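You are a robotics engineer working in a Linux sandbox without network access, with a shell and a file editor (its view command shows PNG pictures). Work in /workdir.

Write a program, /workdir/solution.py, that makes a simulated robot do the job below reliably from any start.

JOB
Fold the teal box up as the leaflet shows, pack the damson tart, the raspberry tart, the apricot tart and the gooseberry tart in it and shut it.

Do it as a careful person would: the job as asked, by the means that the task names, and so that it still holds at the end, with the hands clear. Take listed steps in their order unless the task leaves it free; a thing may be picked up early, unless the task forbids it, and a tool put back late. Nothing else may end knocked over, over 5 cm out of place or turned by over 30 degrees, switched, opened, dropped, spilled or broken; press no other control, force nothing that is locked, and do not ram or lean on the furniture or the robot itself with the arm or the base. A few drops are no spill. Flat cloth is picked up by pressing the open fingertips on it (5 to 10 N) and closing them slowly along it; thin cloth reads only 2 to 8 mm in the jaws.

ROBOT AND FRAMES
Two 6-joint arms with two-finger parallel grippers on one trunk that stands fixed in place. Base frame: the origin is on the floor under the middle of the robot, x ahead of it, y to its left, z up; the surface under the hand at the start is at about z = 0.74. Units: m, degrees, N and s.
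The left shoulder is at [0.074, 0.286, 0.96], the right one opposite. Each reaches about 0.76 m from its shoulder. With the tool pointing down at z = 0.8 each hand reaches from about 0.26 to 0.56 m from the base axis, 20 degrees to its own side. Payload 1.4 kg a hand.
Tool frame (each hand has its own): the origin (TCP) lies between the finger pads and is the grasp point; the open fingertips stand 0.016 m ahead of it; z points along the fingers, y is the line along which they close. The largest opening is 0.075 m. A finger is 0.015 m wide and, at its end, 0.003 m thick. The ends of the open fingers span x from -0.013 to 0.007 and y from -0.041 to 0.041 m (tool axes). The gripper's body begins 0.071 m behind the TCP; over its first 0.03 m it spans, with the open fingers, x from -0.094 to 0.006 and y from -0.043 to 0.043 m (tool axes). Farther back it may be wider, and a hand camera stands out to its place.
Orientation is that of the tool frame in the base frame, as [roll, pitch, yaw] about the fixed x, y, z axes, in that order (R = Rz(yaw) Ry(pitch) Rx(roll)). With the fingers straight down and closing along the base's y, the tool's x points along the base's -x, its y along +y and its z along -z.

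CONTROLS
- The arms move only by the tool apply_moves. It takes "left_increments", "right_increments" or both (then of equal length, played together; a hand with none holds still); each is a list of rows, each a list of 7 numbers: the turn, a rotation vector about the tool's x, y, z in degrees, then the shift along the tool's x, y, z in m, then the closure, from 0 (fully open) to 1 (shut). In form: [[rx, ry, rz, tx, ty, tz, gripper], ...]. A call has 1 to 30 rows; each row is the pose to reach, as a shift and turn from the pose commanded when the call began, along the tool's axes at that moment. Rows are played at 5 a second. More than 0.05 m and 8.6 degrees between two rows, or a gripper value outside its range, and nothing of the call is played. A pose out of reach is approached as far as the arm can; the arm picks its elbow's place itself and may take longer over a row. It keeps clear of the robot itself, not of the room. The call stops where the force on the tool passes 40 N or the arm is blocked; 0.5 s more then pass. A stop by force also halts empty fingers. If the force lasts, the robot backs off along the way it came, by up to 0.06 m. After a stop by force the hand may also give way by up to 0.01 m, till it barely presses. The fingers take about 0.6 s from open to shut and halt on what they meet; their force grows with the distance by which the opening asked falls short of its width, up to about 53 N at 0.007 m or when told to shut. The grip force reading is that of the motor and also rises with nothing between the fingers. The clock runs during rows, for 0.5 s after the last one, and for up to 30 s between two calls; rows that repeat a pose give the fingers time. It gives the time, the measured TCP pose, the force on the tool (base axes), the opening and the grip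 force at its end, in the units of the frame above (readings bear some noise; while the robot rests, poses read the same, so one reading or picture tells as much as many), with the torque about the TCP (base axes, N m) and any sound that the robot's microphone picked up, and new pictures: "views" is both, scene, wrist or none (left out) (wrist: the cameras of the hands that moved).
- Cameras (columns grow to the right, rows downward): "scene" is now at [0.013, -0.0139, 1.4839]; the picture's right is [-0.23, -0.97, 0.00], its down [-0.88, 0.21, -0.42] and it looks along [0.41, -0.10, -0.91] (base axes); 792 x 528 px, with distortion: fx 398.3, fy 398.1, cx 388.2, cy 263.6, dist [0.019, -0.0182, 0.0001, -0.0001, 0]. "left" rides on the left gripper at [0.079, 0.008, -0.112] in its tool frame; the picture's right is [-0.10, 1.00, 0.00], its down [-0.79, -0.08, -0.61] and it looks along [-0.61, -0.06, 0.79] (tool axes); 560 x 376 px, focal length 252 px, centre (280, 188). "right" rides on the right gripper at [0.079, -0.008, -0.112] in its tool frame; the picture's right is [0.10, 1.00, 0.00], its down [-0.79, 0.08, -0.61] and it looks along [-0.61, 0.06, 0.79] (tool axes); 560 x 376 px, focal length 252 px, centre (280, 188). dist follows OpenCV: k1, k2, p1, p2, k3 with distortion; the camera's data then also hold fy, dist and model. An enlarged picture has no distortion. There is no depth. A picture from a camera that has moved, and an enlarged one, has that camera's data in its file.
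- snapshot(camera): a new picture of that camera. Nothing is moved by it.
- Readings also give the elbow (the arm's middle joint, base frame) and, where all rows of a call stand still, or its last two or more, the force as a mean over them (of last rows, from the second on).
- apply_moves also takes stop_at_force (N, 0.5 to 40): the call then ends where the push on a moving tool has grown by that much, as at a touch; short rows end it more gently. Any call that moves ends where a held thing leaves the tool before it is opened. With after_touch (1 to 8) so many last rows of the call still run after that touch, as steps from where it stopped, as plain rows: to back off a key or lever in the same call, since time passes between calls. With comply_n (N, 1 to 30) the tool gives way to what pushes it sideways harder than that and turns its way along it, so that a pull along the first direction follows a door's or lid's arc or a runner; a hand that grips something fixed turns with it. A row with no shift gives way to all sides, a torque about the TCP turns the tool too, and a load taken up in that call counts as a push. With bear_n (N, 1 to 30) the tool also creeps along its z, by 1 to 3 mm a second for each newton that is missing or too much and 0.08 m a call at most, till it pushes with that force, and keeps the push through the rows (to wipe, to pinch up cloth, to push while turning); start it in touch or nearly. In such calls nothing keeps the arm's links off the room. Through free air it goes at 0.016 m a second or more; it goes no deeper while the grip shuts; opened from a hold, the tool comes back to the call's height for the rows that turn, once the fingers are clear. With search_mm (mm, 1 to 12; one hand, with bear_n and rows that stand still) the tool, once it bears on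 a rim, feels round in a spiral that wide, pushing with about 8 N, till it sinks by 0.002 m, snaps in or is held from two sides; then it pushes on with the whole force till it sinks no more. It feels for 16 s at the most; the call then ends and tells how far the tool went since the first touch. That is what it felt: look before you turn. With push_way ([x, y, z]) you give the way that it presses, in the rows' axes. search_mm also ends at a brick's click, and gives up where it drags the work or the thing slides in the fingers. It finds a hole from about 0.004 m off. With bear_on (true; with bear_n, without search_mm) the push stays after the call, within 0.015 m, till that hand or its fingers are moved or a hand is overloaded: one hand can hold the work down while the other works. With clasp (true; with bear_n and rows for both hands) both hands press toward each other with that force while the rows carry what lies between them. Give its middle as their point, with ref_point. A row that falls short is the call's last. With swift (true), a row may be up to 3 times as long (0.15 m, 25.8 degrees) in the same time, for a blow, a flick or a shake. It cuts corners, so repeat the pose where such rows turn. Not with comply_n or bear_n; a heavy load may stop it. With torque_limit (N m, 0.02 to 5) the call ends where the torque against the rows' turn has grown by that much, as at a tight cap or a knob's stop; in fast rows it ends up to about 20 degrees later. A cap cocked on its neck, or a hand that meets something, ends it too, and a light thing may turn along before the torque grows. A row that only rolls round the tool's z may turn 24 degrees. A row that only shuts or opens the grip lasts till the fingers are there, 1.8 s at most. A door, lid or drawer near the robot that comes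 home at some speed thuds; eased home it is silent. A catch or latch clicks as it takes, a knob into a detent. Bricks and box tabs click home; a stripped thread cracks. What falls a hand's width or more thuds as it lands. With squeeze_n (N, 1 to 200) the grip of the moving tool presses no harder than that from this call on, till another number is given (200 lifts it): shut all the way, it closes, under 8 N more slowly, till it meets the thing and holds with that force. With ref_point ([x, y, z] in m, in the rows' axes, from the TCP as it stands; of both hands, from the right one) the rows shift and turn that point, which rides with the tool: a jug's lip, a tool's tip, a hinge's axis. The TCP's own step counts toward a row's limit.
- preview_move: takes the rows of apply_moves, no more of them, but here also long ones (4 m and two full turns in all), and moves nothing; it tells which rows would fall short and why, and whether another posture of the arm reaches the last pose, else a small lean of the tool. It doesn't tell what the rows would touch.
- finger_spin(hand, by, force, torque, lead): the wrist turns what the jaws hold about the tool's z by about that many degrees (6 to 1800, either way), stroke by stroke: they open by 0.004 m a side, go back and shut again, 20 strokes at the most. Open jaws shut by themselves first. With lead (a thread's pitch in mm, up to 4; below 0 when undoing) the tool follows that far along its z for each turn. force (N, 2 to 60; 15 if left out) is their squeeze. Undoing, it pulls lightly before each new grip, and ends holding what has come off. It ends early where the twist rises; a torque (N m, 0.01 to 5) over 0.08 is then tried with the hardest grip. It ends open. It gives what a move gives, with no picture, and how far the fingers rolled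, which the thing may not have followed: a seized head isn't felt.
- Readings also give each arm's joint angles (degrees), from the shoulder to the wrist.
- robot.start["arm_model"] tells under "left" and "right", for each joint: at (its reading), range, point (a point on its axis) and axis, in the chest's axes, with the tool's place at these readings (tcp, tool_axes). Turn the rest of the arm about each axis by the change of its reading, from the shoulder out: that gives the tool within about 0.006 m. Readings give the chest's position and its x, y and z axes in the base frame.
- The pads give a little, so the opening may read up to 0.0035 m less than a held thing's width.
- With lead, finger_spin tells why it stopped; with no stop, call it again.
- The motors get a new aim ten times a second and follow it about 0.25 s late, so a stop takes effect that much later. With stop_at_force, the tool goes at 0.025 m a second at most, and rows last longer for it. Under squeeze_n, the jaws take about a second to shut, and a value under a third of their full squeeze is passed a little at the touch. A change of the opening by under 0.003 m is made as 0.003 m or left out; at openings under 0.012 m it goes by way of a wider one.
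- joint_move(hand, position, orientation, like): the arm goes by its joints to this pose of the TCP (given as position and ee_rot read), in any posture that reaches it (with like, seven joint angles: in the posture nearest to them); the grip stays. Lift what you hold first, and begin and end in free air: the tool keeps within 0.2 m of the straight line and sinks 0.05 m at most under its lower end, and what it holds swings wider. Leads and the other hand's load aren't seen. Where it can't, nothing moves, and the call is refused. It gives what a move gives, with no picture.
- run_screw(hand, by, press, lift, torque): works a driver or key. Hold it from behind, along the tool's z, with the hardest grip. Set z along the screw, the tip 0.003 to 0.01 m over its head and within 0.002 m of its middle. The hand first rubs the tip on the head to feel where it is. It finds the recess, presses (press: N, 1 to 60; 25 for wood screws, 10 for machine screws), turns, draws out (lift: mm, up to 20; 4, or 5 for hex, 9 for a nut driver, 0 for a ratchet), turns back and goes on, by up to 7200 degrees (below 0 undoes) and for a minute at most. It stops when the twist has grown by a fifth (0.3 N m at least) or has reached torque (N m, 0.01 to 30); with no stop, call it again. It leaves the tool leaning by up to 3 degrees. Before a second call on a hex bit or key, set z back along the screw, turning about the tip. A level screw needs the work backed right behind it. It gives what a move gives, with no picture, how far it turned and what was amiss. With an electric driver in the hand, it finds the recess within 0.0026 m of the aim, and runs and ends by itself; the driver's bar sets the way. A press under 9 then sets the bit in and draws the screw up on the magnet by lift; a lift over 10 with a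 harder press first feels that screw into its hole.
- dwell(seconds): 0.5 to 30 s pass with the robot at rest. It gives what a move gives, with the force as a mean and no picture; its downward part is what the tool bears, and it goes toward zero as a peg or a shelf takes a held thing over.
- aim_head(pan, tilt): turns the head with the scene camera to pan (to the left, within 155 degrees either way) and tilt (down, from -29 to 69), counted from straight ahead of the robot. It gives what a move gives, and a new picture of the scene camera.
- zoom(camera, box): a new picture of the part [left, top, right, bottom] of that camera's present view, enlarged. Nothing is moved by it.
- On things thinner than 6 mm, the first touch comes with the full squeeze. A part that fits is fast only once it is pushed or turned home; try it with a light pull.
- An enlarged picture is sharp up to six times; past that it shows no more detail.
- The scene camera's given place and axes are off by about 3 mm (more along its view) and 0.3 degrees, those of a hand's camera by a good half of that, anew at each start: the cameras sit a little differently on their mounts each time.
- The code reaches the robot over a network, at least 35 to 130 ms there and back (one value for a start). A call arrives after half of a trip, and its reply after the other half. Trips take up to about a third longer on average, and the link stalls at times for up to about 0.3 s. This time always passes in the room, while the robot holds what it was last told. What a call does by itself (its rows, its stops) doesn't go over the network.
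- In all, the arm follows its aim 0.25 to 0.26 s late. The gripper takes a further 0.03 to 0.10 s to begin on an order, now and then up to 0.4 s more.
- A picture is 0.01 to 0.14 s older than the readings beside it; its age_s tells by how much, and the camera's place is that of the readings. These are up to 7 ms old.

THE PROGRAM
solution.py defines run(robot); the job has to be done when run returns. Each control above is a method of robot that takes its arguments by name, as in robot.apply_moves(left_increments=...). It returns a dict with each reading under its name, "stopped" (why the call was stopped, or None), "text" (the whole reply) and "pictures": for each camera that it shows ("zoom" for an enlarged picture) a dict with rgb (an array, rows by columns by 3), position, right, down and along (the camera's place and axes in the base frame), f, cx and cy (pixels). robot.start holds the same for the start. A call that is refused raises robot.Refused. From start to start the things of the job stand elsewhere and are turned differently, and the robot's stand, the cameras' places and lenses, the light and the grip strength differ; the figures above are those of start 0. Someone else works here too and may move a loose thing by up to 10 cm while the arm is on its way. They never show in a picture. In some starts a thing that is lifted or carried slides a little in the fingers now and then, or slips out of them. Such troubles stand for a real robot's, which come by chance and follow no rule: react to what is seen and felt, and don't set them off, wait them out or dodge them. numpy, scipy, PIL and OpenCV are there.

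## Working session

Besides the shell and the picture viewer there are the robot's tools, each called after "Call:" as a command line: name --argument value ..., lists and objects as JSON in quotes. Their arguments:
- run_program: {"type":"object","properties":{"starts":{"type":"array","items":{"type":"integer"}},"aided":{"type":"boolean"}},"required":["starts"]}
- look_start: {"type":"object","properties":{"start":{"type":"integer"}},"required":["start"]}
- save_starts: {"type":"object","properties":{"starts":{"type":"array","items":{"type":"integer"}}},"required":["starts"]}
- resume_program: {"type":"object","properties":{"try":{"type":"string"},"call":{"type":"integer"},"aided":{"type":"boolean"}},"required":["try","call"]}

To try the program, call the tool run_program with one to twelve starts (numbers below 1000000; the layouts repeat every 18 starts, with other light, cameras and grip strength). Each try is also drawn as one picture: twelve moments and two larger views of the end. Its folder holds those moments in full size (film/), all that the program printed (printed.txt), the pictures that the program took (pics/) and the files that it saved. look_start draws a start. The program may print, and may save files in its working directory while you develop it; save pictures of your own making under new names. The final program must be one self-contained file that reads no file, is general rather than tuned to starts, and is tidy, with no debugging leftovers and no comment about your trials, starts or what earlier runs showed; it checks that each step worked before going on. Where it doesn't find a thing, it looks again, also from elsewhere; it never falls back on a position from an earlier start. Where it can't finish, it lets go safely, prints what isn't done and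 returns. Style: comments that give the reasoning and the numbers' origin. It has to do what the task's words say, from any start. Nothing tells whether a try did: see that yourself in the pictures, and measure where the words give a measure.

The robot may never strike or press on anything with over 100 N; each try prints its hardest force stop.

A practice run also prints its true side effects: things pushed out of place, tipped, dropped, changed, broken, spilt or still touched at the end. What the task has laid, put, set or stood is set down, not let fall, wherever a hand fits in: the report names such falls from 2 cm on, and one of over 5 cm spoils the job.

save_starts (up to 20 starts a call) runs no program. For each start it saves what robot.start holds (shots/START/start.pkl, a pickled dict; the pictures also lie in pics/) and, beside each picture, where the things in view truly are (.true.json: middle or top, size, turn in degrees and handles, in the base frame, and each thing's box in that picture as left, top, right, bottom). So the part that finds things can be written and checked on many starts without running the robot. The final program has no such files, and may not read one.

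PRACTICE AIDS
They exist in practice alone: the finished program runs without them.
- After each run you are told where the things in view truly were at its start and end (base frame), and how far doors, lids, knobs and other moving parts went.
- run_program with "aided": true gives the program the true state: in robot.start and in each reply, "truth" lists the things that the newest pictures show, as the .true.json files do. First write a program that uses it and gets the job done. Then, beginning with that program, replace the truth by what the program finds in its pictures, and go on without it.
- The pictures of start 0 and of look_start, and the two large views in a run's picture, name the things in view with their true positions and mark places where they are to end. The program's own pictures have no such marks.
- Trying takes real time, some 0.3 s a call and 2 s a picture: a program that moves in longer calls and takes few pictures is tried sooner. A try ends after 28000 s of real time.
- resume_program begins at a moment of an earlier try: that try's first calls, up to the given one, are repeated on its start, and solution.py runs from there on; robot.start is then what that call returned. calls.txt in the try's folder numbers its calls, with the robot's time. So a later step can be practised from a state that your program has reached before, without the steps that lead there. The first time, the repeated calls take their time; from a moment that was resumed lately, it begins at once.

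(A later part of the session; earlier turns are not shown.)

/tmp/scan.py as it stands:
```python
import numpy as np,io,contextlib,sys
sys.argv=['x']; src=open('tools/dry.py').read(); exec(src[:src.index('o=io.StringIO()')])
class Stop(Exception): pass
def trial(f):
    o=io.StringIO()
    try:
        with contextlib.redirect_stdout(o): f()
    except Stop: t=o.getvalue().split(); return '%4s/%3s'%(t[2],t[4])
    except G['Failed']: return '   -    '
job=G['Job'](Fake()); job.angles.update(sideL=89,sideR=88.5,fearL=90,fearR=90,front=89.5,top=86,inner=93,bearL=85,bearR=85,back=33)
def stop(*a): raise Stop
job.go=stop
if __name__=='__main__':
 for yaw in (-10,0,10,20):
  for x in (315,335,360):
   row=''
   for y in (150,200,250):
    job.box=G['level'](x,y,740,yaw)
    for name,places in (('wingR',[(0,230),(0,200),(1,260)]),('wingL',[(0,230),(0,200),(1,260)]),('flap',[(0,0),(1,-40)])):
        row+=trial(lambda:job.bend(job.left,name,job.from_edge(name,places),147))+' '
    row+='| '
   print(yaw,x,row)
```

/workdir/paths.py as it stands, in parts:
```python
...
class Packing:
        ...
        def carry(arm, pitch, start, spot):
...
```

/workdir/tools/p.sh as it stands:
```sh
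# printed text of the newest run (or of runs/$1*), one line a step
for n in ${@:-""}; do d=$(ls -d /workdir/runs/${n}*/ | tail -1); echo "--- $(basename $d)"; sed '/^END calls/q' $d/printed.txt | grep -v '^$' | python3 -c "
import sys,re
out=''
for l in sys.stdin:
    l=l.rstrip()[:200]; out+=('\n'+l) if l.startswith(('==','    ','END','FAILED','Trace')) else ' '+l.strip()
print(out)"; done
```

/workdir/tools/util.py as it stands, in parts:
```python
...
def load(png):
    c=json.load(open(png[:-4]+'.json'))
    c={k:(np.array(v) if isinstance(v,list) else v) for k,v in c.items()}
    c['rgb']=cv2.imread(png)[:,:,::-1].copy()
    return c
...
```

Call:
run_program --starts '[0,1,3,8,10,12]' --aided true

```text
start 0: the program ran to its end; ended at 999 s after 409 calls; force stops 0; side effects: none; picture: runs/074_start0/film.png
truly, at the start (base frame, m): teal box middle [0.368, 0.126, 0.741], turned 37.0 degrees; damson tart middle [0.396, -0.217, 0.761], turned -147.0 degrees; teal box inside top [0.367, 0.127, 0.743], turned 37.0 degrees; raspberry tart middle [0.326, -0.263, 0.761], turned -124.0 degrees; apricot tart middle [0.445, -0.292, 0.761], turned -101.0 degrees; gooseberry tart middle [0.375, -0.338, 0.761], turned -78.0 degrees; teal box left side middle [0.284, 0.063, 0.741], turned to 0.0 degrees (shut 90.0, open 0.0); teal box left front ear middle [0.351, -0.027, 0.741], turned to -0.0 degrees (shut 90.0, open 0.0); teal box left back ear middle [0.218, 0.151, 0.741], turned to 0.0 degrees (shut 90.0, open 0.0); teal box front wall middle [0.435, 0.037, 0.741], turned to -0.0 degrees (shut 90.0, open 0.0); teal box back wall middle [0.302, 0.215, 0.741], turned to -0.0 degrees (shut 90.0, open 0.0); teal box wall top middle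 [0.451, 0.015, 0.741], turned to -0.0 degrees (shut 90.0, open 0.0); cooling board middle [0.385, -0.278, 0.746], turned -147.0 degrees; teal box inner wall middle [0.467, -0.006, 0.741], turned to 0.0 degrees (shut 90.0, open 0.0); teal box left lid wing middle [0.16, 0.244, 0.741], turned to 0.0 degrees (shut 90.0, open 0.0); teal box right side middle [0.453, 0.189, 0.741], turned to 0.0 degrees (shut 90.0, open 0.0)
truly, at the end (base frame, m): teal box middle [0.363, 0.223, 0.742], turned 10.0 degrees; damson tart middle [0.396, -0.217, 0.761], turned -147.0 degrees; teal box inside top [0.362, 0.225, 0.743], turned 10.0 degrees; raspberry tart middle [0.326, -0.263, 0.761], turned -124.0 degrees; apricot tart middle [0.445, -0.292, 0.761], turned -101.0 degrees; gooseberry tart middle [0.375, -0.338, 0.761], turned -78.0 degrees; teal box lid flap middle [0.306, 0.535, 0.742], turned to 0.0 degrees (shut 90.0, open 0.0); teal box left lid wing middle [0.23, 0.422, 0.742], turned to 0.2 degrees (shut 90.0, open 0.0); teal box lid middle [0.324, 0.436, 0.741], turned to 0.0 degrees (shut 90.0, open 0.0); teal box left back ear middle [0.262, 0.317, 0.765], turned to -0.0 degrees (shut 90.0, open 0.0); teal box right lid wing middle [0.418, 0.456, 0.742], turned to 0.4 degrees (shut 90.0, open 0.0); teal box back wall middle [0.343, 0.332, 0.741], turned to -0.0 degrees (shut 90.0, open 0.0)
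truly, parts that move: teal box left side turns from 90 (shut) to 0 (open) degrees: 0 at the start, 0 to 132.9 on the way, 88.5 at the end; teal box left front ear turns from 90 (shut) to 0 (open) degrees: -0 at the start, -1.1 to 149 on the way, 89.6 at the end; teal box left back ear turns from 90 (shut) to 0 (open) degrees: 0 at the start, 0 to 0.1 on the way, -0 at the end; teal box front wall turns from 90 (shut) to 0 (open) degrees: -0 at the start, -0 to 91 on the way, 89.6 at the end; teal box back wall turns from 90 (shut) to 0 (open) degrees: -0 at the start, -0.9 to 1.8 on the way, -0 at the end; teal box wall top turns from 90 (shut) to 0 (open) degrees: -0 at the start, -0 to 97.2 on the way, 70.2 at the end; teal box inner wall turns from 90 (shut) to 0 (open) degrees: 0 at the start, 0 to 109.8 on the way, 106.9 at the end; teal box left lid wing turns from 90 (shut) to 0 (open) degrees: 0 at the start, 0 to 0.2 on the way, 0.2 at the end























































































































































































































































































































































































































































































































































































































































































































































































































































































































































































































































































































































































































































































































































































































































































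









































































































































































































































































































































































































































































































































































































































































































































































































































































































































































































































































FAILED rolling the front wall over

start 1: the program ran to its end; ended at 762 s after 338 calls; force stops 1, the hardest at 40 N; side effects: sr box front is still touched; sr box inner is still touched; picture: runs/074_start1/film.png
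truly, at the start (base frame, m): teal box middle [0.476, 0.154, 0.741], turned -13.0 degrees; damson tart middle [0.311, -0.085, 0.761], turned -101.0 degrees; teal box inside top [0.476, 0.156, 0.743], turned -13.0 degrees; raspberry tart middle [0.295, -0.167, 0.761], turned -78.0 degrees; apricot tart middle [0.4, -0.103, 0.761], turned -55.0 degrees; gooseberry tart middle [0.383, -0.185, 0.761], turned -32.0 degrees; cooling board middle [0.347, -0.135, 0.746], turned -101.0 degrees; teal box left front ear middle [0.348, 0.067, 0.741], turned to -0.0 degrees (shut 90.0, open 0.0); teal box left side middle [0.373, 0.177, 0.741], turned to 0.0 degrees (shut 90.0, open 0.0); teal box front wall middle [0.451, 0.046, 0.741], turned to -0.0 degrees (shut 90.0, open 0.0); teal box wall top middle [0.445, 0.019, 0.741], turned to -0.0 degrees (shut 90.0, open 0.0); teal box inner wall middle [0.44, -0.007, 0.741], turned to 0.0 degrees (shut 90.0, open 0.0); teal box left back ear middle [0.397, 0.285, 0.741], turned to 0.0 degrees (shut 90.0, open 0.0); teal box back wall middle [0.5, 0.262, 0.741], turned to -0.0 degrees (shut 90.0, open 0.0); teal box right front ear middle [0.554, 0.021, 0.741], turned to -0.0 degrees (shut 90.0, open 0.0); teal box right side middle [0.579, 0.131, 0.741], turned to 0.0 degrees (shut 90.0, open 0.0)
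truly, at the end (base frame, m): teal box middle [0.207, -0.597, 0.983], turned -72.0 degrees; damson tart middle [0.311, -0.085, 0.761], turned -101.0 degrees; teal box inside top [0.209, -0.596, 0.984], turned -72.0 degrees; raspberry tart middle [0.295, -0.167, 0.761], turned -78.0 degrees; apricot tart middle [0.4, -0.103, 0.761], turned -55.0 degrees; gooseberry tart middle [0.383, -0.185, 0.761], turned -32.0 degrees; teal box inner wall middle [0.15, -0.618, 1.036], turned to 91.6 degrees (shut 90.0, open 0.0); teal box wall top middle [0.133, -0.624, 1.05], turned to 39.9 degrees (shut 90.0, open 0.0); teal box front wall middle [0.128, -0.624, 1.024], turned to 82.6 degrees (shut 90.0, open 0.0); teal box left front ear middle [0.118, -0.572, 1.026], turned to 89.0 degrees (shut 90.0, open 0.0); teal box right front ear middle [0.151, -0.673, 1.021], turned to 89.0 degrees (shut 90.0, open 0.0); teal box left side middle [0.186, -0.518, 1.01], turned to 88.5 degrees (shut 90.0, open 0.0); teal box right side middle [0.237, -0.674, 1.003], turned to 88.5 degrees (shut 90.0, open 0.0); teal box back wall middle [0.31, -0.562, 0.959], turned to -3.3 degrees (shut 90.0, open 0.0); teal box left back ear middle [0.289, -0.484, 0.988], turned to 0.0 degrees (shut 90.0, open 0.0); teal box right back ear middle [0.34, -0.64, 0.981], turned to -0.1 degrees (shut 90.0, open 0.0)
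truly, parts that move: teal box left front ear turns from 90 (shut) to 0 (open) degrees: -0 at the start, -0.8 to 147.7 on the way, 89 at the end; teal box left side turns from 90 (shut) to 0 (open) degrees: 0 at the start, 0 to 132.5 on the way, 88.5 at the end; teal box front wall turns from 90 (shut) to 0 (open) degrees: -0 at the start, -0 to 91.2 on the way, 82.6 at the end; teal box wall top turns from 90 (shut) to 0 (open) degrees: -0 at the start, -0 to 78.1 on the way, 39.9 at the end; teal box inner wall turns from 90 (shut) to 0 (open) degrees: 0 at the start, 0 to 107.9 on the way, 91.6 at the end; teal box left back ear turns from 90 (shut) to 0 (open) degrees: 0 at the start, 0 to 0 on the way, 0 at the end; teal box back wall turns from 90 (shut) to 0 (open) degrees: -0 at the start, -3.3 to 2.5 on the way, -3.3 at the end; teal box right front ear turns from 90 (shut) to 0 (open) degrees: -0 at the start, -0.8 to 146 on the way, 89 at the end


















































































































































































































































































































































































































































































































































































































































































































































































































































































































































































































































































































































































































































































































































































































































































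
















































































































































































































































































































































































































































































































































































































































































































































































































































































































































































































































































FAILED the box is not to be seen

start 3: the program ran to its end; ended at 848 s after 362 calls; force stops 0; side effects: none; picture: runs/074_start3/film.png
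truly, at the start (base frame, m): teal box middle [0.518, 0.296, 0.741], turned -12.0 degrees; damson tart middle [0.489, -0.148, 0.761], turned 27.0 degrees; teal box inside top [0.518, 0.298, 0.743], turned -12.0 degrees; raspberry tart middle [0.564, -0.11, 0.761], turned 50.0 degrees; apricot tart middle [0.449, -0.068, 0.761], turned 73.0 degrees; gooseberry tart middle [0.524, -0.03, 0.761], turned 96.0 degrees; teal box left front ear middle [0.391, 0.209, 0.741], turned to -0.0 degrees (shut 90.0, open 0.0); teal box left side middle [0.415, 0.318, 0.741], turned to 0.0 degrees (shut 90.0, open 0.0); teal box front wall middle [0.495, 0.188, 0.741], turned to -0.0 degrees (shut 90.0, open 0.0); teal box wall top middle [0.489, 0.161, 0.741], turned to -0.0 degrees (shut 90.0, open 0.0); teal box inner wall middle [0.483, 0.135, 0.741], turned to 0.0 degrees (shut 90.0, open 0.0); teal box left back ear middle [0.438, 0.426, 0.741], turned to 0.0 degrees (shut 90.0, open 0.0); teal box right front ear middle [0.598, 0.164, 0.741], turned to -0.0 degrees (shut 90.0, open 0.0); teal box back wall middle [0.541, 0.404, 0.741], turned to -0.0 degrees (shut 90.0, open 0.0); teal box right side middle [0.621, 0.274, 0.741], turned to 0.0 degrees (shut 90.0, open 0.0); cooling board middle [0.507, -0.089, 0.746], turned 27.0 degrees
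truly, at the end (base frame, m): teal box middle [0.361, 0.248, 0.741], turned 5.0 degrees; damson tart middle [0.489, -0.148, 0.761], turned 27.0 degrees; teal box inside top [0.361, 0.25, 0.743], turned 5.0 degrees; raspberry tart middle [0.564, -0.11, 0.761], turned 50.0 degrees; apricot tart middle [0.449, -0.068, 0.761], turned 73.0 degrees; gooseberry tart middle [0.524, -0.03, 0.761], turned 96.0 degrees; teal box left lid wing middle [0.249, 0.459, 0.742], turned to 0.0 degrees (shut 90.0, open 0.0); teal box lid flap middle [0.336, 0.564, 0.741], turned to 0.0 degrees (shut 90.0, open 0.0); teal box lid middle [0.344, 0.464, 0.741], turned to 0.0 degrees (shut 90.0, open 0.0); teal box left back ear middle [0.271, 0.352, 0.765], turned to -0.3 degrees (shut 90.0, open 0.0); teal box right lid wing middle [0.439, 0.475, 0.742], turned to 0.7 degrees (shut 90.0, open 0.0); teal box back wall middle [0.353, 0.359, 0.741], turned to -0.0 degrees (shut 90.0, open 0.0)
truly, parts that move: teal box left front ear turns from 90 (shut) to 0 (open) degrees: -0 at the start, -0.1 to 149.5 on the way, 89.6 at the end; teal box left side turns from 90 (shut) to 0 (open) degrees: 0 at the start, 0 to 132.3 on the way, 89.3 at the end; teal box front wall turns from 90 (shut) to 0 (open) degrees: -0 at the start, -0 to 91.1 on the way, 89.4 at the end; teal box wall top turns from 90 (shut) to 0 (open) degrees: -0 at the start, -0 to 96.6 on the way, 90.5 at the end; teal box inner wall turns from 90 (shut) to 0 (open) degrees: 0 at the start, 0 to 106.8 on the way, 88.7 at the end; teal box left back ear turns from 90 (shut) to 0 (open) degrees: 0 at the start, -0.3 to 0 on the way, -0.3 at the end; teal box right front ear turns from 90 (shut) to 0 (open) degrees: -0 at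 the start, -0.4 to 147.3 on the way, 89.6 at the end; teal box back wall turns from 90 (shut) to 0 (open) degrees: -0 at the start, -1.6 to 1.7 on the way, -0 at the end





















































































































































































































































































































































































































































































































































































































































































































































































































































































































































































































































































































































































































































































































































































































































































































































































































































































































































































































































































































































































































































































































































































































































































































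














































































































































































































































FAILED turning the back ears in

start 8: the program ran to its end; ended at 1822 s after 713 calls; force stops 0; side effects: none; picture: runs/074_start8/film.png
truly, at the start (base frame, m): teal box middle [0.388, 0.035, 0.741], turned -2.0 degrees; damson tart middle [0.526, -0.325, 0.761], turned -32.0 degrees; teal box inside top [0.388, 0.037, 0.743], turned -2.0 degrees; raspberry tart middle [0.598, -0.369, 0.761], turned -9.0 degrees; apricot tart middle [0.574, -0.248, 0.761], turned 14.0 degrees; gooseberry tart middle [0.645, -0.293, 0.761], turned 37.0 degrees; teal box left side middle [0.282, 0.039, 0.741], turned to 0.0 degrees (shut 90.0, open 0.0); teal box left front ear middle [0.278, -0.074, 0.741], turned to -0.0 degrees (shut 90.0, open 0.0); teal box left back ear middle [0.286, 0.149, 0.741], turned to 0.0 degrees (shut 90.0, open 0.0); teal box front wall middle [0.384, -0.076, 0.741], turned to -0.0 degrees (shut 90.0, open 0.0); teal box wall top middle [0.383, -0.103, 0.741], turned to -0.0 degrees (shut 90.0, open 0.0); teal box back wall middle [0.391, 0.146, 0.741], turned to -0.0 degrees (shut 90.0, open 0.0); teal box inner wall middle [0.382, -0.13, 0.741], turned to 0.0 degrees (shut 90.0, open 0.0); teal box right side middle [0.493, 0.031, 0.741], turned to 0.0 degrees (shut 90.0, open 0.0); teal box right front ear middle [0.489, -0.081, 0.741], turned to -0.0 degrees (shut 90.0, open 0.0); teal box left lid wing middle [0.3, 0.258, 0.741], turned to 0.0 degrees (shut 90.0, open 0.0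)
truly, at the end (base frame, m): teal box middle [0.425, 0.176, 0.741], turned 25.0 degrees; damson tart middle [0.44, 0.222, 0.752], turned -21.0 degrees; teal box inside top [0.424, 0.177, 0.743], turned 25.0 degrees; raspberry tart middle [0.469, 0.159, 0.752], turned -8.0 degrees; apricot tart middle [0.379, 0.192, 0.752], turned 30.0 degrees; gooseberry tart middle [0.62, -0.175, 0.749], turned 28.0 degrees; teal box lid flap middle [0.311, 0.422, 0.857], turned to 71.0 degrees (shut 90.0, open 0.0); teal box left lid wing middle [0.271, 0.321, 0.819], turned to 85.0 degrees (shut 90.0, open 0.0); teal box lid middle [0.34, 0.359, 0.801], turned to -1.3 degrees (shut 90.0, open 0.0); teal box right lid wing middle [0.413, 0.386, 0.819], turned to 87.0 degrees (shut 90.0, open 0.0)
truly, parts that move: teal box left side turns from 90 (shut) to 0 (open) degrees: 0 at the start, 0 to 132.5 on the way, 88.9 at the end; teal box left front ear turns from 90 (shut) to 0 (open) degrees: -0 at the start, -0.2 to 147.2 on the way, 89.6 at the end; teal box left back ear turns from 90 (shut) to 0 (open) degrees: 0 at the start, -0.2 to 147.1 on the way, 86 at the end; teal box front wall turns from 90 (shut) to 0 (open) degrees: -0 at the start, -0 to 90.9 on the way, 89.5 at the end; teal box wall top turns from 90 (shut) to 0 (open) degrees: -0 at the start, -0 to 97.1 on the way, 81.9 at the end; teal box back wall turns from 90 (shut) to 0 (open) degrees: -0 at the start, -0.4 to 77.7 on the way, 28.2 at the end; teal box inner wall turns from 90 (shut) to 0 (open) degrees: 0 at the start, 0 to 108.8 on the way, 97.1 at the end; teal box right side turns from 90 (shut) to 0 (open) degrees: 0 at the start, 0 to 132.6 on the way, 91 at the end













































































































































































































































































































































































































































































































































































































































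



















































































































































































































































































































































































































































































































































































































































































































































































































































































































































































































































































































































































































































































































































































































































































































































































































































































































































































































































































































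FAILED packing the gooseberry tart

start 10: the program ran to its end; ended at 304 s after 140 calls; force stops 0; side effects: none; picture: runs/074_start10/film.png
truly, at the start (base frame, m): teal box middle [0.314, 0.326, 0.741], turned 19.0 degrees; damson tart middle [0.358, -0.183, 0.761], turned -18.0 degrees; teal box inside top [0.314, 0.327, 0.743], turned 19.0 degrees; raspberry tart middle [0.438, -0.21, 0.761], turned 5.0 degrees; apricot tart middle [0.387, -0.098, 0.761], turned 28.0 degrees; gooseberry tart middle [0.467, -0.124, 0.761], turned 51.0 degrees; cooling board middle [0.412, -0.154, 0.746], turned -18.0 degrees; teal box left front ear middle [0.251, 0.185, 0.741], turned to -0.0 degrees (shut 90.0, open 0.0); teal box inner wall middle [0.367, 0.169, 0.741], turned to 0.0 degrees (shut 90.0, open 0.0); teal box wall top middle [0.359, 0.195, 0.741], turned to -0.0 degrees (shut 90.0, open 0.0); teal box front wall middle [0.35, 0.221, 0.741], turned to -0.0 degrees (shut 90.0, open 0.0); teal box left side middle [0.214, 0.291, 0.741], turned to 0.0 degrees (shut 90.0, open 0.0); teal box right front ear middle [0.45, 0.253, 0.741], turned to -0.0 degrees (shut 90.0, open 0.0); teal box right side middle [0.414, 0.36, 0.741], turned to 0.0 degrees (shut 90.0, open 0.0); teal box left back ear middle [0.179, 0.396, 0.741], turned to 0.0 degrees (shut 90.0, open 0.0); teal box back wall middle [0.278, 0.43, 0.741], turned to -0.0 degrees (shut 90.0, open 0.0)
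truly, at the end (base frame, m): teal box middle [0.337, 0.337, 0.742], turned 22.0 degrees; damson tart middle [0.358, -0.183, 0.761], turned -18.0 degrees; teal box inside top [0.336, 0.338, 0.743], turned 22.0 degrees; raspberry tart middle [0.438, -0.21, 0.761], turned 5.0 degrees; apricot tart middle [0.387, -0.098, 0.761], turned 28.0 degrees; gooseberry tart middle [0.467, -0.124, 0.761], turned 51.0 degrees; teal box lid flap middle [0.218, 0.631, 0.742], turned to 0.0 degrees (shut 90.0, open 0.0); teal box left lid wing middle [0.166, 0.504, 0.742], turned to 0.0 degrees (shut 90.0, open 0.0); teal box lid middle [0.256, 0.537, 0.742], turned to -0.0 degrees (shut 90.0, open 0.0); teal box right lid wing middle [0.343, 0.576, 0.742], turned to 0.0 degrees (shut 90.0, open 0.0); teal box left back ear middle [0.198, 0.4, 0.748], turned to 0.0 degrees (shut 90.0, open 0.0); teal box back wall middle [0.295, 0.439, 0.742], turned to 0.0 degrees (shut 90.0, open 0.0); teal box right back ear middle [0.393, 0.478, 0.742], turned to 0.0 degrees (shut 90.0, open 0.0); wooden peg middle [0.25, -0.92, 0.748], turned -75.0 degrees; teal box left side middle [0.239, 0.297, 0.748], turned to 15.2 degrees (shut 90.0, open 0.0); peg tin middle [0.39, -0.88, 0.765], turned -90.0 degrees
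truly, parts that move: teal box left front ear turns from 90 (shut) to 0 (open) degrees: -0 at the start, -0 to -0 on the way, -0 at the end; teal box inner wall turns from 90 (shut) to 0 (open) degrees: 0 at the start, 0 to 0 on the way, 0 at the end; teal box wall top turns from 90 (shut) to 0 (open) degrees: -0 at the start, -0 to -0 on the way, -0 at the end; teal box front wall turns from 90 (shut) to 0 (open) degrees: -0 at the start, -0 to -0 on the way, 0 at the end; teal box left side turns from 90 (shut) to 0 (open) degrees: 0 at the start, 0 to 15.2 on the way, 15.2 at the end; teal box right front ear turns from 90 (shut) to 0 (open) degrees: -0 at the start, -0 to -0 on the way, 0 at the end; teal box right side turns from 90 (shut) to 0 (open) degrees: 0 at the start, 0 to 0 on the way, 0 at the end; teal box left back ear turns from 90 (shut) to 0 (open) degrees: 0 at the start, 0 to 0 on the way, 0 at the end




















































































































































































































































































































































































































































































































































































































































































































































































































































































































































































































































































































































































































































































































































































































































































































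






















































































































































































































































































































































































































































































































































































































































































































































































































































































































































































































































FAILED raising the sides

start 12: the program ran to its end; ended at 1666 s after 666 calls; force stops 0; side effects: none; picture: runs/074_start12/film.png
truly, at the start (base frame, m): teal box middle [0.434, 0.338, 0.741], turned -5.0 degrees; damson tart middle [0.392, 0.015, 0.761], turned -149.0 degrees; teal box inside top [0.434, 0.34, 0.743], turned -5.0 degrees; raspberry tart middle [0.319, -0.028, 0.761], turned -126.0 degrees; apricot tart middle [0.438, -0.063, 0.761], turned -103.0 degrees; gooseberry tart middle [0.365, -0.105, 0.761], turned -80.0 degrees; teal box left front ear middle [0.319, 0.235, 0.741], turned to -0.0 degrees (shut 90.0, open 0.0); cooling board middle [0.379, -0.045, 0.746], turned -149.0 degrees; teal box wall top middle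 [0.421, 0.2, 0.741], turned to -0.0 degrees (shut 90.0, open 0.0); teal box front wall middle [0.424, 0.228, 0.741], turned to -0.0 degrees (shut 90.0, open 0.0); teal box inner wall middle [0.419, 0.173, 0.741], turned to 0.0 degrees (shut 90.0, open 0.0); teal box left side middle [0.329, 0.347, 0.741], turned to 0.0 degrees (shut 90.0, open 0.0); teal box right front ear middle [0.529, 0.216, 0.741], turned to -0.0 degrees (shut 90.0, open 0.0); teal box left back ear middle [0.339, 0.457, 0.741], turned to 0.0 degrees (shut 90.0, open 0.0); teal box right side middle [0.539, 0.328, 0.741], turned to 0.0 degrees (shut 90.0, open 0.0); teal box back wall middle [0.444, 0.448, 0.741], turned to -0.0 degrees (shut 90.0, open 0.0)
truly, at the end (base frame, m): teal box middle [0.419, 0.18, 0.741], turned 15.0 degrees; damson tart middle [0.439, 0.221, 0.752], turned -135.0 degrees; teal box inside top [0.418, 0.182, 0.743], turned 15.0 degrees; raspberry tart middle [0.371, 0.203, 0.752], turned -141.0 degrees; apricot tart middle [0.462, 0.153, 0.752], turned -29.0 degrees; gooseberry tart middle [0.392, 0.138, 0.752], turned -96.0 degrees; wooden peg middle [0.351, -0.87, 0.748], turned -75.0 degrees
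truly, parts that move: teal box left front ear turns from 90 (shut) to 0 (open) degrees: -0 at the start, -0.8 to 147.3 on the way, 89.6 at the end; teal box wall top turns from 90 (shut) to 0 (open) degrees: -0 at the start, -0 to 96.1 on the way, 80.6 at the end; teal box front wall turns from 90 (shut) to 0 (open) degrees: -0 at the start, -0 to 91.1 on the way, 89.5 at the end; teal box inner wall turns from 90 (shut) to 0 (open) degrees: 0 at the start, 0 to 107.5 on the way, 98.4 at the end; teal box left side turns from 90 (shut) to 0 (open) degrees: 0 at the start, 0 to 133.5 on the way, 89.4 at the end; teal box right front ear turns from 90 (shut) to 0 (open) degrees: -0 at the start, -0.2 to 146.8 on the way, 89.6 at the end; teal box left back ear turns from 90 (shut) to 0 (open) degrees: 0 at the start, 0 to 148.7 on the way, 86.9 at the end; teal box right side turns from 90 (shut) to 0 (open) degrees: 0 at the start, 0 to 133.3 on the way, 89.4 at the end






































































































































































































































































































































































































































































































































































































































































































































































































































































































































































































































































































































































































































































































































































































































































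
















































































































































































































































































































































































































































































































































































































































































































































































































































































































































































































































































#666 s96 (423 177 15) back=86 lid=94 flap=90
```

```bash
cd /workdir; sh tools/p.sh 074 075 076 077 078 079 | cut -c1-600
```

```text
--- 074_start8
 #8 s98 (387 37 -2) #11 s99 (388 36 -2)
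== learning the left arm #52 s99 (388 36 -2) #55 s99 (388 36 -2)
== learning the right arm #98 s99 (388 36 -2) #101 s99 (388 36 -2)
== sideL pinch l8 #115 s98 (388 36 -2) sideL=15 ->(400 240 15) #130 s96 (422 243 15) sideL=26 bend l7 #146 s96 (420 244 15) sideL=50 bend l6 #161 s84 (419 247 15) sideL=77
== sideR pinch l8 #173 s86 (413 246 15) sideR=16 ->(350 200 30) #188 s79 (350 202 30) bend l3 #202 s78 (348 195 30) sideR=43 bend l7 #218 s77 (351 193 30) sideR=77
== fearL ->(360 240 10) #233 s82 (360 239 10) bend l8 #249 s80 (354 243 13) fearL=85
== fearR ->(360 240 5) #264 s88 (360 241 5) bend l6 #280 s93 (364 247 2) fearR=84
== rolling the front wall over roll_front l8 r4 #313 s89 (364 250 2) front=90 lock_front l8 #323 s91 (364 250 2) clicks 2
== bearR ->(450 260 35) #338 s95 (451 260 34) ->(450 260 35) #353 s95 (450 260 35) ->(450 260 35) #368 s95 (448 260 35) ->(450 260 35) #383 s95 (450 260 35) bend r6 l6 #405 s94 (453 261 34) bearR=89
== bearL ->(370 240 0) #420 s90 (374 241 1) bend r8 l4 #443 s90 (374 241 0) bearL=88
== wingL pinch l8 #455 s90 (375 240 -0) wingL=16
== wingR pinch l8 #467 s90 (375 240 1) wingR=16
== raising the back wall raise_back l6 #483 s91 (375 239 1) back=30
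== wingR ->(335 240 7) #498 s89 (340 241 6) bend l1 #512 s90 (350 237 7) back=26 wingR=87
== wingL ->(420 180 25) #527 s95 (423 180 25) bend l-2 #543 s95 (426 179 25) flap=-2(6) wingL=85
== flap bend l6 #557 s96 (425 177 25) flap=71
== packing the damson tart pack r-0 #574 s96 (425 177 25) damson at [33.3 36. ]
== packing the raspberry tart pack r-0 STOP #581 row 27 (right hand): the held thing left the tool packing the raspberry tart: the right hand lost its hold #589 s96 (425 177 25) pack r-0 weak raspberry 0.44 #606 s96 (425 177 25) raspberry at [ 33.1 -33.2]
== packing the apricot tart pack r0 #623 s94 (425 177 25) apricot at [-34.4  34.6]
== packing the gooseberry tart pack r0 STOP #630 row 13 (right hand): the held thing left the tool packing the gooseberry tart: the right hand lost its hold #638 s95 (425 177 25) pack r2 packing the gooseberry tart: the gooseberry tart isn't between the fingers #653 s95 (425 177 25) gooseberry off [-7.7  6.3 12. ] pack r2 packing the gooseberry tart: the gooseberry tart isn't between the fingers #668 s95 (425 177 25) gooseberry off [-7.3  6.3 12. ] pack r2 packing the gooseberry tart: the gooseberry tart isn't between the fingers #683 s95 (425 177 25) gooseberry off [-7.7  7.  12. ] pack r2 pa
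FAILED packing the gooseberry tart
END calls 713 real 2774s
--- 

--- 

--- 

--- 

--- 
ls: cannot access '/workdir/runs/075*/': No such file or directory
basename: missing operand
Try 'basename --help' for more information.
sed: can't read /printed.txt: No such file or directory
ls: cannot access '/workdir/runs/076*/': No such file or directory
basename: missing operand
Try 'basename --help' for more information.
sed: can't read /printed.txt: No such file or directory
ls: cannot access '/workdir/runs/077*/': No such file or directory
basename: missing operand
Try 'basename --help' for more information.
sed: can't read /printed.txt: No such file or directory
ls: cannot access '/workdir/runs/078*/': No such file or directory
basename: missing operand
Try 'basename --help' for more information.
sed: can't read /printed.txt: No such file or directory
ls: cannot access '/workdir/runs/079*/': No such file or directory
basename: missing operand
Try 'basename --help' for more information.
sed: can't read /printed.txt: No such file or directory
```

```bash
cd /workdir && cat > tools/p.sh <<'E'
# printed text of the newest run (or of runs/$1*), one line a step; FROM=regex starts at that step
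for n in ${@:-$(ls /workdir/runs | tail -1 | cut -c1-3)}; do for d in /workdir/runs/${n}*/; do case $n in *start*) [ $(basename $d) = $n ] || continue;; esac; echo "--- $(basename $d)"; sed '/^END calls/q' $d/printed.txt | grep -v '^$' | python3 -c "
import sys,re,os
out=''
for l in sys.stdin:
    l=l.rstrip()[:200]; l=re.sub(r'^(raising|turning|rolling|loosening|folding|packing|shutting|learning) the [a-z ]*: ','!! ',l); out+=('\n'+l) if l.startswith(('==','    ','END','FAILED','Trace')) else ' '+l.strip()
out=re.sub(r'== (packing the|rolling the|raising the|learning the|shutting the) (\w+)( tart| wall over| wall| arm)?',r'== \2',out).replace('== ','')
m=re.search('^'+os.environ.get('FROM','sideL'),out,re.M); print(out[m.start() if m else 0:])"; done; done
E
sh tools/p.sh 074_start0 074_start1 074_start3 074_start10 074_start12 | cut -c1-700
```

```text
--- 074_start0
sideL pinch l8 #114 s92 (366 127 37) sideL=17 ->(400 240 15) #129 s97 (420 245 16) sideL=21 bend l7 #145 s96 (421 245 16) sideL=50 ->(360 240 5) #160 s97 (361 241 5) bend l6 #176 s92 (360 242 5) sideL=77
sideR pinch l8 #189 s93 (357 242 5) sideR=15 ->(340 240 45) #204 s79 (342 239 44) bend l2 #219 s80 (339 234 44) sideR=21 bend l5 #234 s82 (343 233 44) sideR=51 bend l5 #248 s82 (343 234 44) sideR=78
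fearL ->(360 240 10) #263 s94 (360 241 10) bend l8 #279 s89 (357 241 12) fearL=86
fearR ->(360 260 5) #294 s95 (360 259 5) bend l3 #310 s93 (366 266 1) fearR=84
front ->(360 220 10) #325 s92 (361 222 10) roll_front l8 r6 #359 s96 (361 224 11) front=90 lock_front l8 #369 s96 (361 224 11) lock_front l8 #379 s96 (361 224 11) lock_front l8 #389 s97 (361 224 11) lock_front l8 #399 s97 (361 224 11) lock_front l8 #409 s97 (361 224 11)
FAILED rolling the front wall over
END calls 409 real 1613s
--- 074_start1
sideL pinch l8 #115 s99 (473 158 -13) sideL=17 bend l8 #131 s98 (478 158 -13) sideL=49 ->(360 240 10) #146 s98 (364 239 9) bend l7 #162 s83 (364 239 9) sideL=78
sideR pinch l8 STOP #169 row 1 (left hand): force 40 N #175 s82 (358 239 9) sideR=17 ->(340 200 30) #190 s79 (343 201 30) bend l3 #204 s78 (343 196 29) sideR=52 bend l7 #220 s77 (345 198 29) sideR=79
fearL ->(360 240 10) #235 s82 (359 240 10) bend l8 #251 s81 (356 243 12) fearL=86
fearR ->(360 260 5) #266 s84 (360 260 5) bend l4 #282 s90 (365 266 1) fearR=85
front ->(360 220 10) #297 s80 (362 223 10) roll_front l8 r6
FAILED the box is not to be seen
END calls 338 real 1338s
--- 074_start3
sideL ->(400 297 -12) #109 s99 (444 301 -15) pinch l8 #122 s97 (447 300 -15) sideL=15 bend l8 #138 s98 (452 301 -14) sideL=39 ->(370 240 10) #152 s98 (383 243 11) bend l5 #168 s88 (382 243 11) sideL=77
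sideR pinch l8 #180 s86 (370 241 11) sideR=15 ->(380 220 45) #195 s92 (381 221 45) bend l6 STOP #201 row 7 (left hand): the held thing left the tool !! the left hand lost its hold #210 s89! (348 197 43) bend l6 #229 s97!! (344 189 44) sideR=38 bend l7 #245 s94 (348 188 45) sideR=76
fearL ->(360 240 10) #260 s82 (360 240 11) bend l8 #276 s81 (358 243 12) fearL=87
fearR ->(360 240 5) #291 s85 (360 241 6) bend l4 #307 s87 (362 245 4) fearR=86
front roll_front l8 r4 #340 s95 (362 249 5) front=90 lock_front l8 #350 s94 (362 249 5) clicks 2
bearR !! there is no place where the hands can get at the box #352 s93 (362 249 5) !! there is no place where the hands can get at the box #354 s94 (362 249 5) !! there is no place where the hands can get at the box #356 s94 (362 249 5) !! there is no place where the hands can get at the box #358 s94 (362 249 5) !! there is no place where the hands can get at the box #360 s94 (362 249 5) !! there is no place where the hands can get at the box #362 s94 (362 249 5)
FAILED turning the back ears in
END calls 362 real 1455s
--- 074_start10
sideL pinch l3 #118 s93 (338 336 22) pinch l7 #132 s94 (340 337 22) sideL=16 ->(400 200 15) !! the box can't be brought to a better place #134 s94 (340 337 22) ->(400 200 15) !! the box can't be brought to a better place #136 s94 (340 337 22) ->(400 200 15) !! the box can't be brought to a better place #138 s94 (340 337 22) ->(400 200 15) !! the box can't be brought to a better place #140 s94 (340 337 22)
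FAILED raising the sides
END calls 140 real 491s
--- 074_start12
sideL pinch l8 #112 s96 (438 336 -5) sideL=16 bend l8 #128 s97 (441 335 -5) sideL=44 ->(360 280 10) #142 s98 (365 281 10) bend l6 #158 s92 (363 280 10) sideL=68 bend l8 #174 s78 (362 281 10) sideL=78
sideR pinch l8 #188 s73! (351 281 9) sideR=17 ->(360 260 50) #203 s79 (359 263 50) bend l6 #217 s79 (358 256 51) sideR=41 bend l7 #231 s79 (359 256 51) sideR=77
fearL ->(360 280 10) #246 s89 (365 280 11) sideL=68 bend l8 #264 s73! (358 284 14) fearL=85
fearR bend l5 #280 s84 (359 288 11) fearR=85
front ->(350 280 10) #295 s75 (349 281 10) sideL=80 roll_front l6 r3 #328 s84 (346 285 10) front=90 lock_front l8 #338 s85 (346 285 10) clicks 2
bearR ->(450 200 30) #353 s94 (450 202 30) bend r7 l3 #375 s94 (451 204 30) bearR=88
bearL ->(370 240 0) #390 s86 (369 241 1) bend r8 l4 #413 s88 (369 242 0) bearL=87
wingL pinch l8 #425 s88 (370 242 0) wingL=17
wingR pinch l8 #437 s89 (369 242 1) wingR=16
back raise_back l5 #453 s89 (368 240 1) back=31
wingR ->(325 240 -3) #468 s84 (326 242 -3) bend l1 #483 s84 (330 242 -3) wingR=86
wingL ->(500 160 40) #498 s94 (501 164 40) back=23 bend l-2 #514 s94 (500 159 39) wingL=86
flap bend l7 #529 s96 (500 158 39) flap=72
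damson ->(420 180 15) #544 s92 (425 181 15) pack r-3 weak damson 0.47 #561 s91 (425 181 15) damson at [30.5 32.5]
raspberry ->(420 180 15) #576 s90 (421 182 15) back=27 pack r-3 #593 s90 (421 182 15) raspberry at [-39.2  34.3]
apricot ->(420 180 15) #608 s89 (421 181 15) pack r-3 #625 s90 (422 181 15) apricot at [ 34.3 -38.9]
gooseberry pack r1 #642 s89 (422 181 15) gooseberry at [-36.6 -34.9]
lid shut r7 l7 weak damson 0.41 weak apricot 0.37 weak gooseberry 0.30 #666 s96 (423 177 15) back=86 lid=94 flap=90
END calls 666 real 2705s
```

```bash
cd /workdir
ls runs/074_start1/film runs/074_start1/pics | tail -32 | tr '\n' ' '; sed -n '297,332p' runs/074_start1/calls.txt | tr '\n' ';'; python3 tools/over.py 074_start1 297 282
```

```text
312_zoom.json 312_zoom.png 325_zoom.json 325_zoom.png 326_zoom.json 326_zoom.png 329_zoom.json 329_zoom.png 341_zoom.json 341_zoom.png 342_zoom.json 342_zoom.png 345_zoom.json 345_zoom.png 377_zoom.json 377_zoom.png 378_zoom.json 378_zoom.png 379_zoom.json 379_zoom.png 380_zoom.json 380_zoom.png 381_scene.json 381_scene.png 382_zoom.json 382_zoom.png 383_scene.json 383_scene.png 384_zoom.json 384_zoom.png 385_zoom.json 385_zoom.png 297 679.0 s zoom;298 691.6 s apply_moves;299 693.6 s apply_moves;300 693.6 s zoom;301 695.2 s apply_moves;302 696.8 s apply_moves;303 699.3 s apply_moves;304 706.0 s apply_moves;305 709.0 s apply_moves;306 711.1 s apply_moves;307 712.7 s apply_moves;308 714.0 s apply_moves;309 715.2 s apply_moves;310 716.4 s apply_moves;311 717.3 s apply_moves;312 718.3 s apply_moves;313 719.2 s apply_moves;314 721.0 s apply_moves;315 722.7 s apply_moves;316 723.7 s apply_moves;317 725.1 s apply_moves;318 725.9 s apply_moves;319 727.3 s apply_moves;320 728.6 s apply_moves;321 730.3 s apply_moves;322 731.0 s apply_moves;323 732.4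 s apply_moves;324 733.3 s apply_moves;325 740.0 s apply_moves;326 740.7 s joint_move;327 747.4 s apply_moves;328 752.2 s apply_moves;329 752.9 s joint_move;330 753.0 s zoom;331 753.1 s zoom;332 755.7 s zoom;Traceback (most recent call last):
  File "/workdir/tools/over.py", line 29, in <module>
    c=int(a.rstrip('w')); job=state(sys.argv[1],c); p=pic_at(sys.argv[1],c,a[-1]=='w'); ims.append(draw(p,view_of(p,job),job.box,job.angles,job))
                              ~~~~~^^^^^^^^^^^^^^^
  File "/workdir/tools/over.py", line 11, in state
    S=rich(pickle.load(open(rundir(r)+'/states.pkl','rb'))[c]); job=Job(R()); vars(job).update(S['job']); job.head.error=S['head']; job.take_stock()
           ~~~~~~~~~~~~~~~~~~~~~~~~~~~~~~~~~~~~~~~~~~~~~~~^^^
KeyError: 297
```

View /workdir/runs/074_start1/film.png

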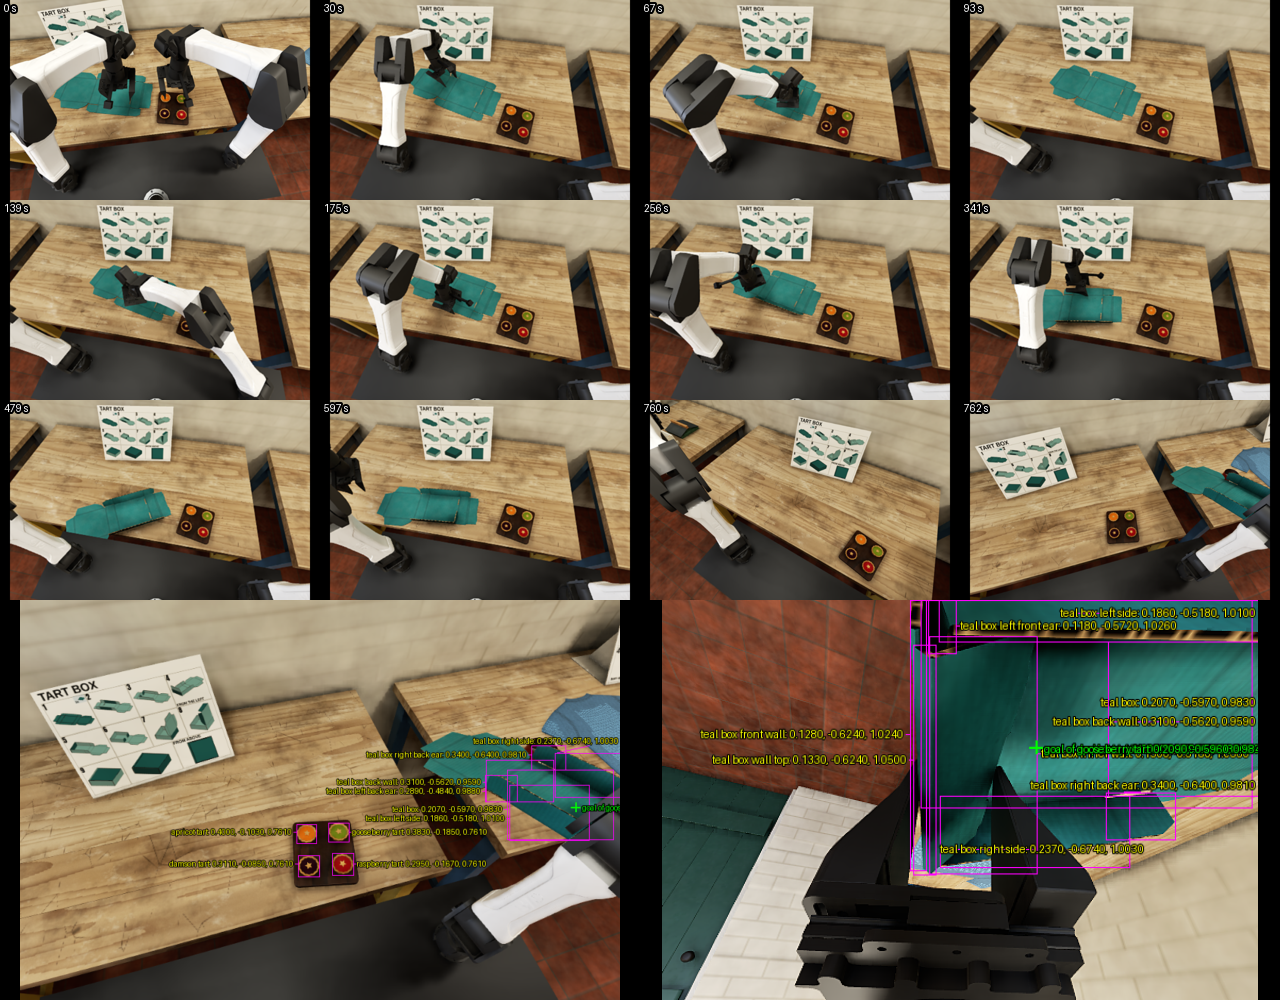

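```bash
cd /workdir && for d in runs/074*; do python3 -c "
import pickle,sys
S=pickle.load(open('$d/states.pkl','rb')); k=list(S); print('$d',len(k),k[-1],S[k[0]]['job']['box'][1])"; done; cat tools/scan.py; ls runs/074_start3
```

```text
runs/074_start0 27 409 [366.126, 126.903, 740.007]
runs/074_start1 19 297 [472.188, 156.852, 740.008]
runs/074_start10 12 140 [318.674, 325.32, 740.002]
runs/074_start12 41 666 [435.874, 335.527, 740.006]
runs/074_start3 28 362 [517.399, 299.4, 740.005]
runs/074_start8 45 713 [387.439, 36.83, 740.009]
import sys,time,pickle,os,numpy as np
exec(''.join(open('/workdir/'+f).read() for f in ('core.py','model.py','sight.py','paths.py')+(('steps.py',) if 'JOB' in globals() else ())))
np.set_printoptions(precision=1,suppress=True,linewidth=200)
def reply(qs):
    d={'clock':0,'stopped':None,'text':'','truth':[]}
    for h,q in qs.items():
        T=forward(1 if h=='left' else -1,np.array(q,float))[0]
        d.update({h+'_position':(T.p/1000).tolist(),h+'_ee_rot':Rotation.from_matrix(T.R).as_euler('xyz',degrees=True),h+'_opening':.075,h+'_force':[0,0,0],h+'_gripper_force':0,h+'_joint angles':np.insert(q,2,0)})
    return d
class R: start=reply({h:(-72,10,80,75,90,0) for h in('left','right')})
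rig=Rig(R()); NONE=np.zeros((0,3))
L=lambda x,y,yaw:level(x,y,740,yaw)
FLAT={n:0. for n in PANELS}
SIDES=dict(FLAT,sideL=79,sideR=79); EARS=dict(SIDES,fearL=80,fearR=80)
TRAY=dict(FLAT,sideL=89,sideR=89,fearL=90,fearR=90,front=90,top=82,inner=97); BEARS=dict(TRAY,bearR=85,bearL=88)
UP=dict(BEARS,wingL=17,wingR=17,back=32,lid=-2); READY=dict(UP,wingL=85,wingR=85,flap=85)
LAYOUTS=[(368,126,37),(476,154,-13),(435,58,6),(518,296,-12),(325,297,14),(426,81,-25),(347,221,-36),(488,114,-16),(388,35,-2),(341,189,35),(314,326,19),(344,268,-15),(434,338,-5),(408,82,13),(468,136,-23),(328,156,-5),(350,87,52),(463,248,17)]
def show(b): return '  .  ' if b is None else '%s%4.1f'%(b.arm.name[0],b.merit)
def chart(ps,yaws,xs=range(500,279,-30),ys=range(400,-1,-50)):
    print('     '+' | '.join(('yaw %d'%a).ljust(3*len(ys)) for a in yaws))
    for x in xs:
        row=[]
        for a in yaws:
            c=''
            for y in ys:
                bs=[]
                for p in ps:
                    bs.append(p.best(rig,L(x,y,a),NONE,1,bs[-1].arm.bulk_at(bs[-1].legs[-1][-1].tool) if bs and bs[-1].arm.name not in p.hands else None))
                    if bs[-1] is None: break
                c+='  .' if bs[-1] is None else '%s%2d'%('r' if bs[-1].arm.name=='right' and len(ps[-1].hands)>1 else ' ',min(b.merit for b in bs))
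            row.append(c)
        print(x,' '+' | '.join(row))
calls.txt
film
film.png
pics
printed.txt
solution.py
states.pkl
```

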